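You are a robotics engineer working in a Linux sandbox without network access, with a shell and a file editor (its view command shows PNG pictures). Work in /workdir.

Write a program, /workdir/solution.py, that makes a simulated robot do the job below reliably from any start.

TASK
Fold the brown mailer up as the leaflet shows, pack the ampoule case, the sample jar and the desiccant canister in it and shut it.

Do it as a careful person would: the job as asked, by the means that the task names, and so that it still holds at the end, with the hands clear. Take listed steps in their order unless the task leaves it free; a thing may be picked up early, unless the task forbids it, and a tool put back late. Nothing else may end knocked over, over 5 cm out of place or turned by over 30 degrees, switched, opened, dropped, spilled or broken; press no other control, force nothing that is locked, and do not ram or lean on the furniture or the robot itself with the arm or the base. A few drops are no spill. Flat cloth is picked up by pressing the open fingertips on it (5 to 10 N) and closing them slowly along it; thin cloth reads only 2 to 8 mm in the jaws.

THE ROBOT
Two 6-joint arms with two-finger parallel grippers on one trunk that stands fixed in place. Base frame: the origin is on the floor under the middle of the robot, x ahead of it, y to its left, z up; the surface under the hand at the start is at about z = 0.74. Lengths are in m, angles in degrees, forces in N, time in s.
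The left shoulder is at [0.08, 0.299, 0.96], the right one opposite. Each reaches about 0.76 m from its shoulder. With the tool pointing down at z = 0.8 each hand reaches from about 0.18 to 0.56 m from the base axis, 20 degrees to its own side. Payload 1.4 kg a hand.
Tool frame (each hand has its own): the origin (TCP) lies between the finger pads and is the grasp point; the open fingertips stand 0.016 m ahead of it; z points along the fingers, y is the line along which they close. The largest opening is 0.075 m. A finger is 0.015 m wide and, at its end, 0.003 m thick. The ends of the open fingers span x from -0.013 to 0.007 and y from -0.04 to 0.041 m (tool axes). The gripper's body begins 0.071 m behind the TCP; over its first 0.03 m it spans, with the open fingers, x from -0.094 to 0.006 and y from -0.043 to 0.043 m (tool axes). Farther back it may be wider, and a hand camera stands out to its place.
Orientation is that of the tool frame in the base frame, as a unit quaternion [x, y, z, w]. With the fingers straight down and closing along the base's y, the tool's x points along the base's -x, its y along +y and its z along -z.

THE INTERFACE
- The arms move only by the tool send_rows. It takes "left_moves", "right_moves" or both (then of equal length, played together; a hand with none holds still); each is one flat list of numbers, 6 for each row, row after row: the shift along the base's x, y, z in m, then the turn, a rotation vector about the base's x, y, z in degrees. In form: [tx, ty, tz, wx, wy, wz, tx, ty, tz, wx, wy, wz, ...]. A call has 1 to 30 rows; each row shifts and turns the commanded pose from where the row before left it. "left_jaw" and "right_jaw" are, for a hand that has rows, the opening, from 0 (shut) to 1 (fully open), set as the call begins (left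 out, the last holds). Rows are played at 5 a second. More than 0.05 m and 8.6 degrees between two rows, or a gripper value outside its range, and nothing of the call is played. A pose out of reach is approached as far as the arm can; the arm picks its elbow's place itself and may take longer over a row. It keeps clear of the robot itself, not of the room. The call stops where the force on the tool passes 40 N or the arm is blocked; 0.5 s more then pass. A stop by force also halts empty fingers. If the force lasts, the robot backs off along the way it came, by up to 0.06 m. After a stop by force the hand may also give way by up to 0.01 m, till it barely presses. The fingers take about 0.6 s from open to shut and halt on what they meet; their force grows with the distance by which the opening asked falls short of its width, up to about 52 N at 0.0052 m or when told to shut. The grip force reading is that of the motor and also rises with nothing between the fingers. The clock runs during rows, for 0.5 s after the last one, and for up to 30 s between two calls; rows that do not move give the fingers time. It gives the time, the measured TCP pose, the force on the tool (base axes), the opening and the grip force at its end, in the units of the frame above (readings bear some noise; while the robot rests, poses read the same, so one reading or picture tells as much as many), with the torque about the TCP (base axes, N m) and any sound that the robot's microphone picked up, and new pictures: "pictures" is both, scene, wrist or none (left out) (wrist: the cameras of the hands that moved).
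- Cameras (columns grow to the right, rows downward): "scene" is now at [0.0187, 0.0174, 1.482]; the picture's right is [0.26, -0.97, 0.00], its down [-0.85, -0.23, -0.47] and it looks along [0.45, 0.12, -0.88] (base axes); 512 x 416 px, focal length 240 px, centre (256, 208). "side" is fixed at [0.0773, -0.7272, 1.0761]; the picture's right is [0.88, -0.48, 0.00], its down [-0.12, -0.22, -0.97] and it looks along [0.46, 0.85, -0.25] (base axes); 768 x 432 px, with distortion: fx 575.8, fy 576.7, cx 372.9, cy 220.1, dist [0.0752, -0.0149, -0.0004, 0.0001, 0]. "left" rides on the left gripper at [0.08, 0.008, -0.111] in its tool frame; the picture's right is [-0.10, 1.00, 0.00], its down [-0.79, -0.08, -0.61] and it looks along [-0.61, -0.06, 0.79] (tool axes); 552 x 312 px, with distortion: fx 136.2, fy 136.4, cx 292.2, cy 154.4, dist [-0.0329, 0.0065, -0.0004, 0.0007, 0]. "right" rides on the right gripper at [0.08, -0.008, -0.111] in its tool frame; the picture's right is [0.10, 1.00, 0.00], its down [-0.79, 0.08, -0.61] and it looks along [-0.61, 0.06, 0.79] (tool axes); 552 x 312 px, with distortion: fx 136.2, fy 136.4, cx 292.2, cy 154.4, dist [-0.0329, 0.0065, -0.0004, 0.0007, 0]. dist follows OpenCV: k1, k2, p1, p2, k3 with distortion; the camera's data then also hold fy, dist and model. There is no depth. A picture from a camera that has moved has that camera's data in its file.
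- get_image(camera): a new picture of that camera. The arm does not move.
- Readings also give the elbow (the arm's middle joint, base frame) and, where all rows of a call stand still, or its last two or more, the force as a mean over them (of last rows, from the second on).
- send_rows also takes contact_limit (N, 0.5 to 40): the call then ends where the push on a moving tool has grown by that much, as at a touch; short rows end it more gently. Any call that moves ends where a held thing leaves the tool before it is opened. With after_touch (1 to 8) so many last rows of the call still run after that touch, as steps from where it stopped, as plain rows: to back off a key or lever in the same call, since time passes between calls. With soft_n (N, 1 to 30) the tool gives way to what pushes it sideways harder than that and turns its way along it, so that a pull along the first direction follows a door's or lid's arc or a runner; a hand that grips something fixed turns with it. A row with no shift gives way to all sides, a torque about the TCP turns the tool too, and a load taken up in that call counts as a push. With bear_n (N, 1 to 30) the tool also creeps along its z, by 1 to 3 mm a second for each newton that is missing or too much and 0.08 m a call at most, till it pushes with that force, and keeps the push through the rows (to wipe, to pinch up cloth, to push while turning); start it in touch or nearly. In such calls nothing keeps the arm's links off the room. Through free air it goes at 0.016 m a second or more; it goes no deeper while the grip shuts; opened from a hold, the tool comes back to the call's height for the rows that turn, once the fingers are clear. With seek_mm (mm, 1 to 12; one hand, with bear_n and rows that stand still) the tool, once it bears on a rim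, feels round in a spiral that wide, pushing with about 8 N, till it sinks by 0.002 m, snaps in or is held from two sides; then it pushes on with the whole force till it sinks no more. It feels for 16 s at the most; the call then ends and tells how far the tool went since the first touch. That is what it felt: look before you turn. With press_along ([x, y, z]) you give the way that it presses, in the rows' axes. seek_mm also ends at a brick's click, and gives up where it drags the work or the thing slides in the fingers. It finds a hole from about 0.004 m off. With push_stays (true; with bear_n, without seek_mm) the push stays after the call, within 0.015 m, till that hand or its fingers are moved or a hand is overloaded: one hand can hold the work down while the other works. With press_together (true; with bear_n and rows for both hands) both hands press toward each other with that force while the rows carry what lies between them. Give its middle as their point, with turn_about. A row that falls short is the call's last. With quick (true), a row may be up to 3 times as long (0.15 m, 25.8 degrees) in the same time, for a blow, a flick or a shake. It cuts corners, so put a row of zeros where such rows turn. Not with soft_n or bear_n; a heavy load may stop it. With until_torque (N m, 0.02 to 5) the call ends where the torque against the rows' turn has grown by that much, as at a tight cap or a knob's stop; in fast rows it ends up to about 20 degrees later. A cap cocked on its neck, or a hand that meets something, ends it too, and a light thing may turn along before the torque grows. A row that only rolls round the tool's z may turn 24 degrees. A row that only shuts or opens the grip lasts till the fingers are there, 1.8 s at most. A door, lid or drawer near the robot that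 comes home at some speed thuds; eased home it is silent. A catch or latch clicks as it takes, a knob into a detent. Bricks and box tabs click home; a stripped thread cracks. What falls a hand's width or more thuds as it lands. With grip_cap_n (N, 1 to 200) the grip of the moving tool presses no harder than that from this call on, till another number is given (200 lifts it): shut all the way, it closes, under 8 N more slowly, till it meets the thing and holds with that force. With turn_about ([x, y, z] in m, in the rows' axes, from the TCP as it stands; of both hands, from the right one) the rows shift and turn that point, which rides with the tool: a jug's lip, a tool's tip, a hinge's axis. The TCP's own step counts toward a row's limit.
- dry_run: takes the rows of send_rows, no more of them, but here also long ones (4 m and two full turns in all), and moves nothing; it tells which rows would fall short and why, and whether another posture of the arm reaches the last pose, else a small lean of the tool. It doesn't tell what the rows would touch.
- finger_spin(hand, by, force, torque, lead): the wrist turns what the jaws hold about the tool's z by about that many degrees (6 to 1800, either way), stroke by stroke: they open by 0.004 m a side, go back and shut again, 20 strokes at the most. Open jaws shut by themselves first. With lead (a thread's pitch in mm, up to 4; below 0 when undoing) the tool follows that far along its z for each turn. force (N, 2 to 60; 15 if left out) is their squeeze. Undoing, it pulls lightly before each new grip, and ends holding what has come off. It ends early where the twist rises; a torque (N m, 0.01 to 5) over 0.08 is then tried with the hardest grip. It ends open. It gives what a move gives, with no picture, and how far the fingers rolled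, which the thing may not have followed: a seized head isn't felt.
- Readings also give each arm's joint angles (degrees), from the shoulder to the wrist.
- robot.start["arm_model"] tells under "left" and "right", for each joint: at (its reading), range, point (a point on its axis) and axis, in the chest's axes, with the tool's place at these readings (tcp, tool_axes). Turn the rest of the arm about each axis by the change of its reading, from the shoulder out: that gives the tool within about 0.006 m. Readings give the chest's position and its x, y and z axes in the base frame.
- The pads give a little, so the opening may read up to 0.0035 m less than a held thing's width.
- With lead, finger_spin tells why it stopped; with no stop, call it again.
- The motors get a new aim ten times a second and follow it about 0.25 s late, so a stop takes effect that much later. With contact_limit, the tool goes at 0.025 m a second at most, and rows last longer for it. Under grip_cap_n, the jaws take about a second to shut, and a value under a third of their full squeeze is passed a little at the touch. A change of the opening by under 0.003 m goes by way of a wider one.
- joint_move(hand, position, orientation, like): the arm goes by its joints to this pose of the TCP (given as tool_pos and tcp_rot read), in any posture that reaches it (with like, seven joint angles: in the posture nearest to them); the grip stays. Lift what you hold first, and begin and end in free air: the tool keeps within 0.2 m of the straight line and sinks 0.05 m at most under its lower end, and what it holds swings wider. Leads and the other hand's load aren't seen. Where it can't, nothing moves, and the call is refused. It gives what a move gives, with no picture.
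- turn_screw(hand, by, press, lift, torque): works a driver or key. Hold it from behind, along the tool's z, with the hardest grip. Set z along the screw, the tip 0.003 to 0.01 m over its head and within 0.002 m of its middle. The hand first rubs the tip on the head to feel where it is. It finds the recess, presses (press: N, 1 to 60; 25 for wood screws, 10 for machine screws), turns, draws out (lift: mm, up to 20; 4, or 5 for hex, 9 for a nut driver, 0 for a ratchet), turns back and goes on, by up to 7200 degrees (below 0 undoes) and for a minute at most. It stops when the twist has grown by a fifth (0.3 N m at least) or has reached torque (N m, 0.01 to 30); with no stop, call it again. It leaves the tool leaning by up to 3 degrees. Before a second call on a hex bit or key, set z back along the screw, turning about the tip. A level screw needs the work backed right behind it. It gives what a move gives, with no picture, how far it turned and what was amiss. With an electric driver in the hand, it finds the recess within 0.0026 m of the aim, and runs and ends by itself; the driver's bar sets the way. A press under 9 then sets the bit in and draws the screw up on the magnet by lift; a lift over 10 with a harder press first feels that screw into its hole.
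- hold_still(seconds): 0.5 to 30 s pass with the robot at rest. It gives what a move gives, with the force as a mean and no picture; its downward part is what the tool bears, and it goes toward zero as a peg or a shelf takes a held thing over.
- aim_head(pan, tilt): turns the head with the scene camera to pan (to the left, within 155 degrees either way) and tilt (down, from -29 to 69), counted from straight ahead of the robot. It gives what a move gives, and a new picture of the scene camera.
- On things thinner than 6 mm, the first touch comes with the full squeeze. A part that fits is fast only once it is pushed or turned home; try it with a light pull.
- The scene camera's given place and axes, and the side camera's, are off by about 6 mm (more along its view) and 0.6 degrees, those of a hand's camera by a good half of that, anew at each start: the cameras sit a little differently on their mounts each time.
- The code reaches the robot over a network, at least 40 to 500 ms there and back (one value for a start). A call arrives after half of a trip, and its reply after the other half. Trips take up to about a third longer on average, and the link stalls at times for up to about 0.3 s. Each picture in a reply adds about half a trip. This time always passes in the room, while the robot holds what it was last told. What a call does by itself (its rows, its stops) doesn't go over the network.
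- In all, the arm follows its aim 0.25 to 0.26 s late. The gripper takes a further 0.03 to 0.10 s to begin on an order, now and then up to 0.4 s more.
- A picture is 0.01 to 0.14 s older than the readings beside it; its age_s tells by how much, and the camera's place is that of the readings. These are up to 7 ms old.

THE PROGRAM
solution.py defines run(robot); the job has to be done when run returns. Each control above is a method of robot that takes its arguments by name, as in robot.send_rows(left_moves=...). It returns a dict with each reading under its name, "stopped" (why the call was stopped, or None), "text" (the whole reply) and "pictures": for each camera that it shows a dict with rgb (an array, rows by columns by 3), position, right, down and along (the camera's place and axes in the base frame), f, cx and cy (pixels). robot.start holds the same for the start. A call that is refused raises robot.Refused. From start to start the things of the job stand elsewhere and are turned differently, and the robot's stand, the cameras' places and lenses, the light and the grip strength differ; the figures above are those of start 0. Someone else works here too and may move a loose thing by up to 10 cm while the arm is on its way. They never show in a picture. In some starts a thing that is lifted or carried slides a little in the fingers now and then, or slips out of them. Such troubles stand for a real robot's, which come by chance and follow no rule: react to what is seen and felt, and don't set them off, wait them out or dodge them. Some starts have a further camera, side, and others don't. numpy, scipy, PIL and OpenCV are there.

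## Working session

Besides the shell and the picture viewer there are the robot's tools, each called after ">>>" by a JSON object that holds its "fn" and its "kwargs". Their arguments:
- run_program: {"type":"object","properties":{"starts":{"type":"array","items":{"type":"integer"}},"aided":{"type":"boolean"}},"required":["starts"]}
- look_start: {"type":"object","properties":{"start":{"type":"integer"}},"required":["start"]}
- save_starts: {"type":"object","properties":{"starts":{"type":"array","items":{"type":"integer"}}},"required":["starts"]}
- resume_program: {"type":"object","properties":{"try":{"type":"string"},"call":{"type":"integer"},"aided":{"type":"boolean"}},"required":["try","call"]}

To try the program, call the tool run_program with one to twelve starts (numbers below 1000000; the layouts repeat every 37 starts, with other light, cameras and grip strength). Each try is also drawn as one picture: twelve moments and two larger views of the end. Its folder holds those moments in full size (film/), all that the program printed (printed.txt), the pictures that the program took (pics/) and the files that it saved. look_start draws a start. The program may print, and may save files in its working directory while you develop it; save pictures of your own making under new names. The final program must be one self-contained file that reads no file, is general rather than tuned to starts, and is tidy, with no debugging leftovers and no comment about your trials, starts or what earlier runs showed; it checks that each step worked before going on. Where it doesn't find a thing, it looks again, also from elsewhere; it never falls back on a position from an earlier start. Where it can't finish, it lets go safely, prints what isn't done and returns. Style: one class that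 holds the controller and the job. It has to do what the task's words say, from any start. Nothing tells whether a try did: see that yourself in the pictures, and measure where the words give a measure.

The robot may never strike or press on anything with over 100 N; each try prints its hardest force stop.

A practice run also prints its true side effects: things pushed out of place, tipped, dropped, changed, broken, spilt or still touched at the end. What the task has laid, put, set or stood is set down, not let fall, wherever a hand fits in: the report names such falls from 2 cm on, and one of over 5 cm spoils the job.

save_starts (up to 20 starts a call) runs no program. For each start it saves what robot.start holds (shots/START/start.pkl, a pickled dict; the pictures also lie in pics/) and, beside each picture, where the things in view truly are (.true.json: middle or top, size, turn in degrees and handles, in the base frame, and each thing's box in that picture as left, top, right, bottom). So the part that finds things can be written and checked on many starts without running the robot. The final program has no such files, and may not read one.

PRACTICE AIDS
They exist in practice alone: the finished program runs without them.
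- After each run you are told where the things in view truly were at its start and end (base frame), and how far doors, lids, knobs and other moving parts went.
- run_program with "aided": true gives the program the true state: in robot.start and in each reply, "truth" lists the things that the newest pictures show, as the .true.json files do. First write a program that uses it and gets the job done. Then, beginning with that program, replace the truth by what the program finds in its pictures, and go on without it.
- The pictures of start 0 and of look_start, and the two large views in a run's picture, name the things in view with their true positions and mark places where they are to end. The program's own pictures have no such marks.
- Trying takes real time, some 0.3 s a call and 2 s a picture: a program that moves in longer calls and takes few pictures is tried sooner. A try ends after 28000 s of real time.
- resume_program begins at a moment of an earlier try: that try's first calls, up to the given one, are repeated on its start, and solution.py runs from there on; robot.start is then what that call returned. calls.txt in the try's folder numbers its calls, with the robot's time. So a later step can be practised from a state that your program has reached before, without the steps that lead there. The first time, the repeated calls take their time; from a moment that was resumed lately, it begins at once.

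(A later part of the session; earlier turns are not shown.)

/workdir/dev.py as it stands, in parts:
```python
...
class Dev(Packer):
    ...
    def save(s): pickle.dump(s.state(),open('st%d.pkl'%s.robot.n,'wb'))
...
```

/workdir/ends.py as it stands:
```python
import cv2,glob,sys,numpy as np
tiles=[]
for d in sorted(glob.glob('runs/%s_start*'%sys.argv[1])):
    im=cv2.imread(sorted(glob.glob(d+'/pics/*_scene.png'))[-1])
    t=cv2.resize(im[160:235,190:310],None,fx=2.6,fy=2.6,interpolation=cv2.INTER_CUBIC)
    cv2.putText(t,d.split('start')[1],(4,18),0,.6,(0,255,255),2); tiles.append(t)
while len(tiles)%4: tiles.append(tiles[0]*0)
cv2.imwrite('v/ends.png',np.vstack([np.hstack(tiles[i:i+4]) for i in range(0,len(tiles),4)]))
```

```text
truly, parts that move: brown mailer right inner wall turns from 90 (shut) to 0 (open) degrees: -0 at the start, -0 to 110.9 on the way, 97.8 at the end; brown mailer right wall top turns from 90 (shut) to 0 (open) degrees: -0 at the start, -0 to 99.1 on the way, 81.5 at the end; brown mailer right back ear turns from 90 (shut) to 0 (open) degrees: 0 at the start, -76.8 to 162.1 on the way, 89.4 at the end; brown mailer right outer wall turns from 90 (shut) to 0 (open) degrees: -0 at the start, -0 to 90.5 on the way, 89.6 at the end; brown mailer front wall turns from 90 (shut) to 0 (open) degrees: 0 at the start, 0 to 160.4 on the way, 89.6 at the end; brown mailer right front ear turns from 90 (shut) to 0 (open) degrees: -0 at the start, -76.5 to 151.7 on the way, 89.5 at the end; brown mailer right lid wing turns from 90 (shut) to 0 (open) degrees: 0 at the start, 0 to 172 on the way, 99.3 at the end; brown mailer left front ear turns from 90 (shut) to 0 (open) degrees: -0 at the start, -76.5 to 158.3 on the way, 89.5 at the end
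The mailer is folded, packed and shut.

start 336: the program ran to its end; ended at 887 s after 404 calls; force stops 1, the hardest at 40 N; side effects: none; picture: runs/097_start336/film.png
truly, at the start (base frame, m): brown mailer middle [0.541, 0.01, 0.741], turned 114.0 degrees; ampoule case middle [0.358, -0.259, 0.749], turned 34.0 degrees; brown mailer inside top [0.537, 0.009, 0.743], turned 114.0 degrees; sample jar middle [0.476, 0.341, 0.752], turned -128.0 degrees; desiccant canister middle [0.371, 0.154, 0.748], turned 103.0 degrees; brown mailer tuck flap middle [0.32, -0.088, 0.741], turned to -0.0 degrees (shut 90.0, open 0.0); brown mailer right lid wing middle [0.348, 0.037, 0.741], turned to 0.0 degrees (shut 90.0, open 0.0); brown mailer right back ear middle [0.42, 0.081, 0.741], turned to 0.0 degrees (shut 90.0, open 0.0); brown mailer lid middle [0.391, -0.057, 0.741], turned to -0.0 degrees (shut 90.0, open 0.0); brown mailer right inner wall middle [0.465, 0.181, 0.741], turned to 0.0 degrees (shut 90.0, open 0.0); brown mailer right wall top middle [0.478, 0.152, 0.741], turned to 0.0 degrees (shut 90.0, open 0.0); brown mailer right outer wall middle [0.491, 0.122, 0.741], turned to -0.0 degrees (shut 90.0, open 0.0); brown mailer left lid wing middle [0.432, -0.151, 0.741], turned to 0.0 degrees (shut 90.0, open 0.0); brown mailer back wall middle [0.465, -0.024, 0.741], turned to -0.0 degrees (shut 90.0, open 0.0); brown mailer left back ear middle [0.513, -0.127, 0.741], turned to 0.0 degrees (shut 90.0, open 0.0); brown mailer right front ear middle [0.569, 0.147, 0.741], turned to -0.0 degrees (shut 90.0, open 0.0)
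truly, at the end (base frame, m): brown mailer middle [0.454, 0.057, 0.741], turned -91.0 degrees; ampoule case middle [0.45, 0.016, 0.752], turned -1.0 degrees; brown mailer inside top [0.458, 0.057, 0.743], turned -91.0 degrees; sample jar middle [0.47, 0.094, 0.755], turned -133.0 degrees; desiccant canister middle [0.436, 0.065, 0.751], turned 126.0 degrees; brown mailer left wall top middle [0.455, 0.148, 0.799], turned to 92.9 degrees (shut 90.0, open 0.0); brown mailer left front ear middle [0.424, 0.148, 0.769], turned to 89.5 degrees (shut 90.0, open 0.0); brown mailer left outer wall middle [0.455, 0.151, 0.771], turned to 89.5 degrees (shut 90.0, open 0.0); brown mailer left inner wall middle [0.455, 0.144, 0.771], turned to 86.3 degrees (shut 90.0, open 0.0); brown mailer left lid wing middle [0.462, 0.136, 0.776], turned to 98.9 degrees (shut 90.0, open 0.0); brown mailer left back ear middle [0.488, 0.147, 0.771], turned to 89.7 degrees (shut 90.0, open 0.0); hose plug middle [0.445, -0.445, 0.747], turned -180.0 degrees; hose plug middle [0.49, -0.405, 0.747], turned -180.0 degrees; brown mailer lid middle [0.46, 0.057, 0.797], turned to 97.3 degrees (shut 90.0, open 0.0); hose plug middle [0.4, -0.49, 0.747], turned -180.0 degrees; brown mailer front wall middle [0.4, 0.058, 0.77], turned to 89.7 degrees (shut 90.0, open 0.0)
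truly, parts that move: brown mailer tuck flap turns from 90 (shut) to 0 (open) degrees: -0 at the start, -1.4 to 116.4 on the way, 81.6 at the end; brown mailer right lid wing turns from 90 (shut) to 0 (open) degrees: 0 at the start, 0 to 172 on the way, 99.2 at the end; brown mailer right back ear turns from 90 (shut) to 0 (open) degrees: 0 at the start, -76 to 171.8 on the way, 89.5 at the end; brown mailer lid turns from 90 (shut) to 0 (open) degrees: -0 at the start, -83.4 to 97.3 on the way, 97.3 at the end; brown mailer right inner wall turns from 90 (shut) to 0 (open) degrees: 0 at the start, 0 to 110.7 on the way, 96.2 at the end; brown mailer right wall top turns from 90 (shut) to 0 (open) degrees: 0 at the start, 0 to 99.4 on the way, 83 at the end; brown mailer right outer wall turns from 90 (shut) to 0 (open) degrees: -0 at the start, -0 to 90.5 on the way, 89.5 at the end; brown mailer left lid wing turns from 90 (shut) to 0 (open) degrees: 0 at the start, 0 to 172 on the way, 98.9 at the end
Setback with the front wall: stopped in row 5 (right hand): the arm was blocked; the commanded pose is now the measured one
The mailer is folded, packed and shut.
```

```bash
cd /workdir && cmp job.py solution.py && echo same; ls runs/097_start326/pics | tail -20; ls runs/097_start328/pics | tail -20; python ends.py 097
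```

```text
same
351_right.json
351_right.png
351_scene.json
351_scene.png
366_left.json
366_left.png
366_right.json
366_right.png
366_scene.json
366_scene.png
375_right.json
375_right.png
375_scene.json
375_scene.png
403_left.json
403_left.png
403_right.json
403_right.png
403_scene.json
403_scene.png
362_right.json
362_right.png
362_scene.json
362_scene.png
370_left.json
370_left.png
370_right.json
370_right.png
370_scene.json
370_scene.png
379_right.json
379_right.png
379_scene.json
379_scene.png
407_left.json
407_left.png
407_right.json
407_right.png
407_scene.json
407_scene.png
```

```bash
cd /workdir && cat > chk97.py <<'E'
import glob
from PIL import Image, ImageDraw
rows=[]
for s in (326,328):
    fs=sorted(glob.glob(f'runs/097_start{s}/pics/*_scene.png'))[-7:]
    print(fs)
    rows.append(fs)
W=300
im=Image.new('RGB',(W*4,W*4))
for i,fs in enumerate(rows):
    for j,f in enumerate(fs):
        c=Image.open(f).convert('RGB').crop((150,90,330,270)).resize((W,W),Image.LANCZOS)
        ImageDraw.Draw(c).text((3,3),f[5:],fill=(255,255,0))
        im.paste(c,((j%4)*W,(i*2+j//4)*W))
im.save('v/chk97.png')
E
python chk97.py
```

```text
['runs/097_start326/pics/323_scene.png', 'runs/097_start326/pics/325_scene.png', 'runs/097_start326/pics/336_scene.png', 'runs/097_start326/pics/351_scene.png', 'runs/097_start326/pics/366_scene.png', 'runs/097_start326/pics/375_scene.png', 'runs/097_start326/pics/403_scene.png']
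['runs/097_start328/pics/320_scene.png', 'runs/097_start328/pics/331_scene.png', 'runs/097_start328/pics/347_scene.png', 'runs/097_start328/pics/362_scene.png', 'runs/097_start328/pics/370_scene.png', 'runs/097_start328/pics/379_scene.png', 'runs/097_start328/pics/407_scene.png']
```

View /workdir/v/chk97.png

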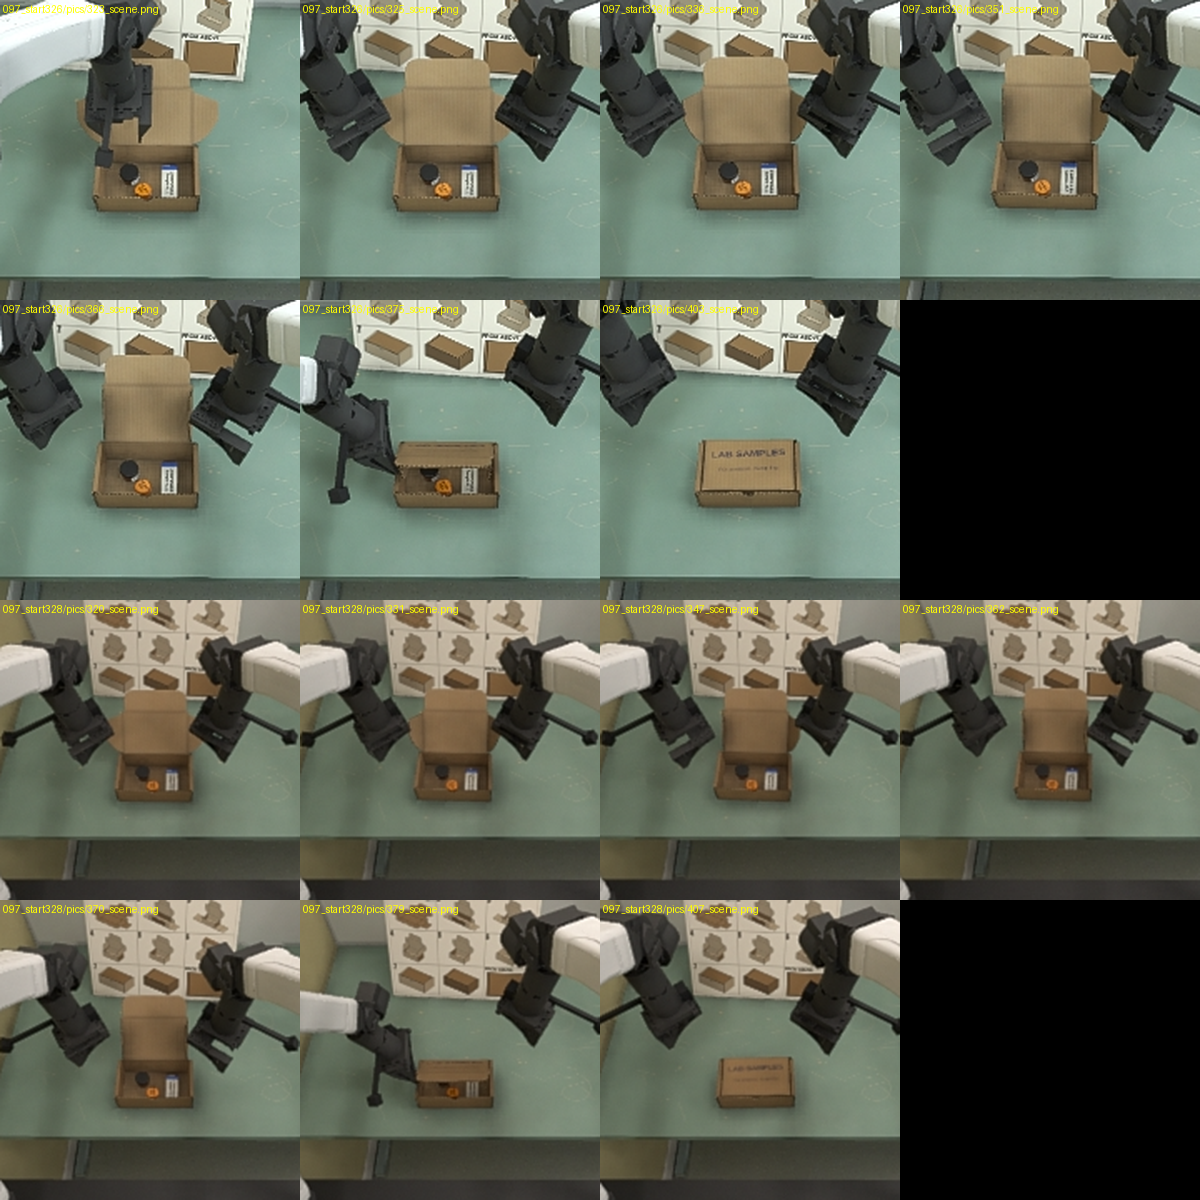

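View /workdir/v/ends.png

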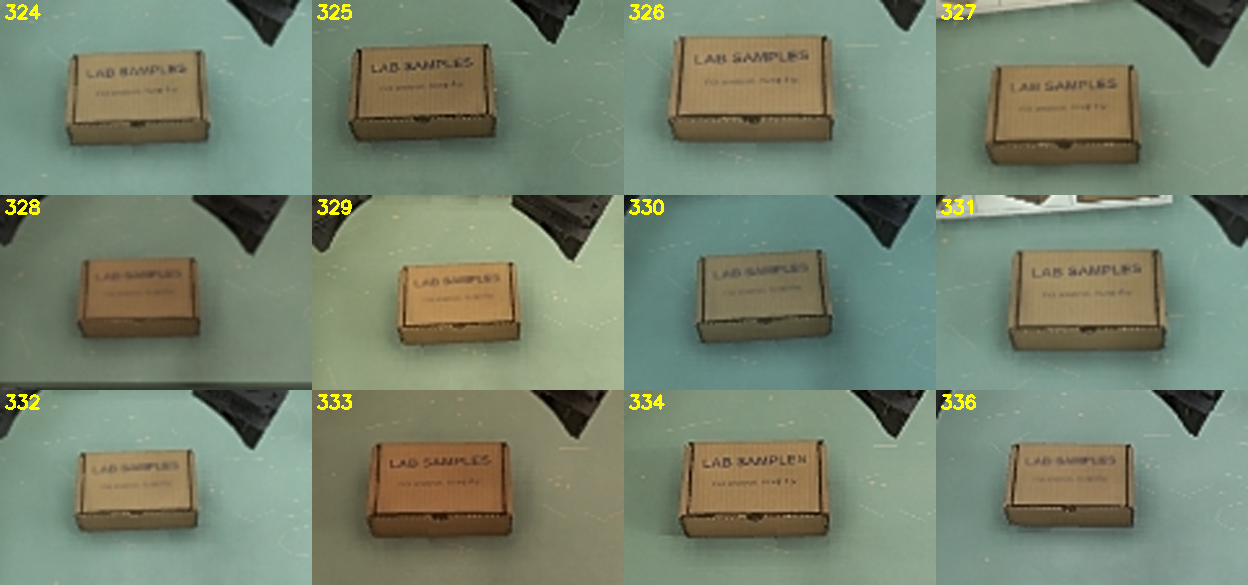

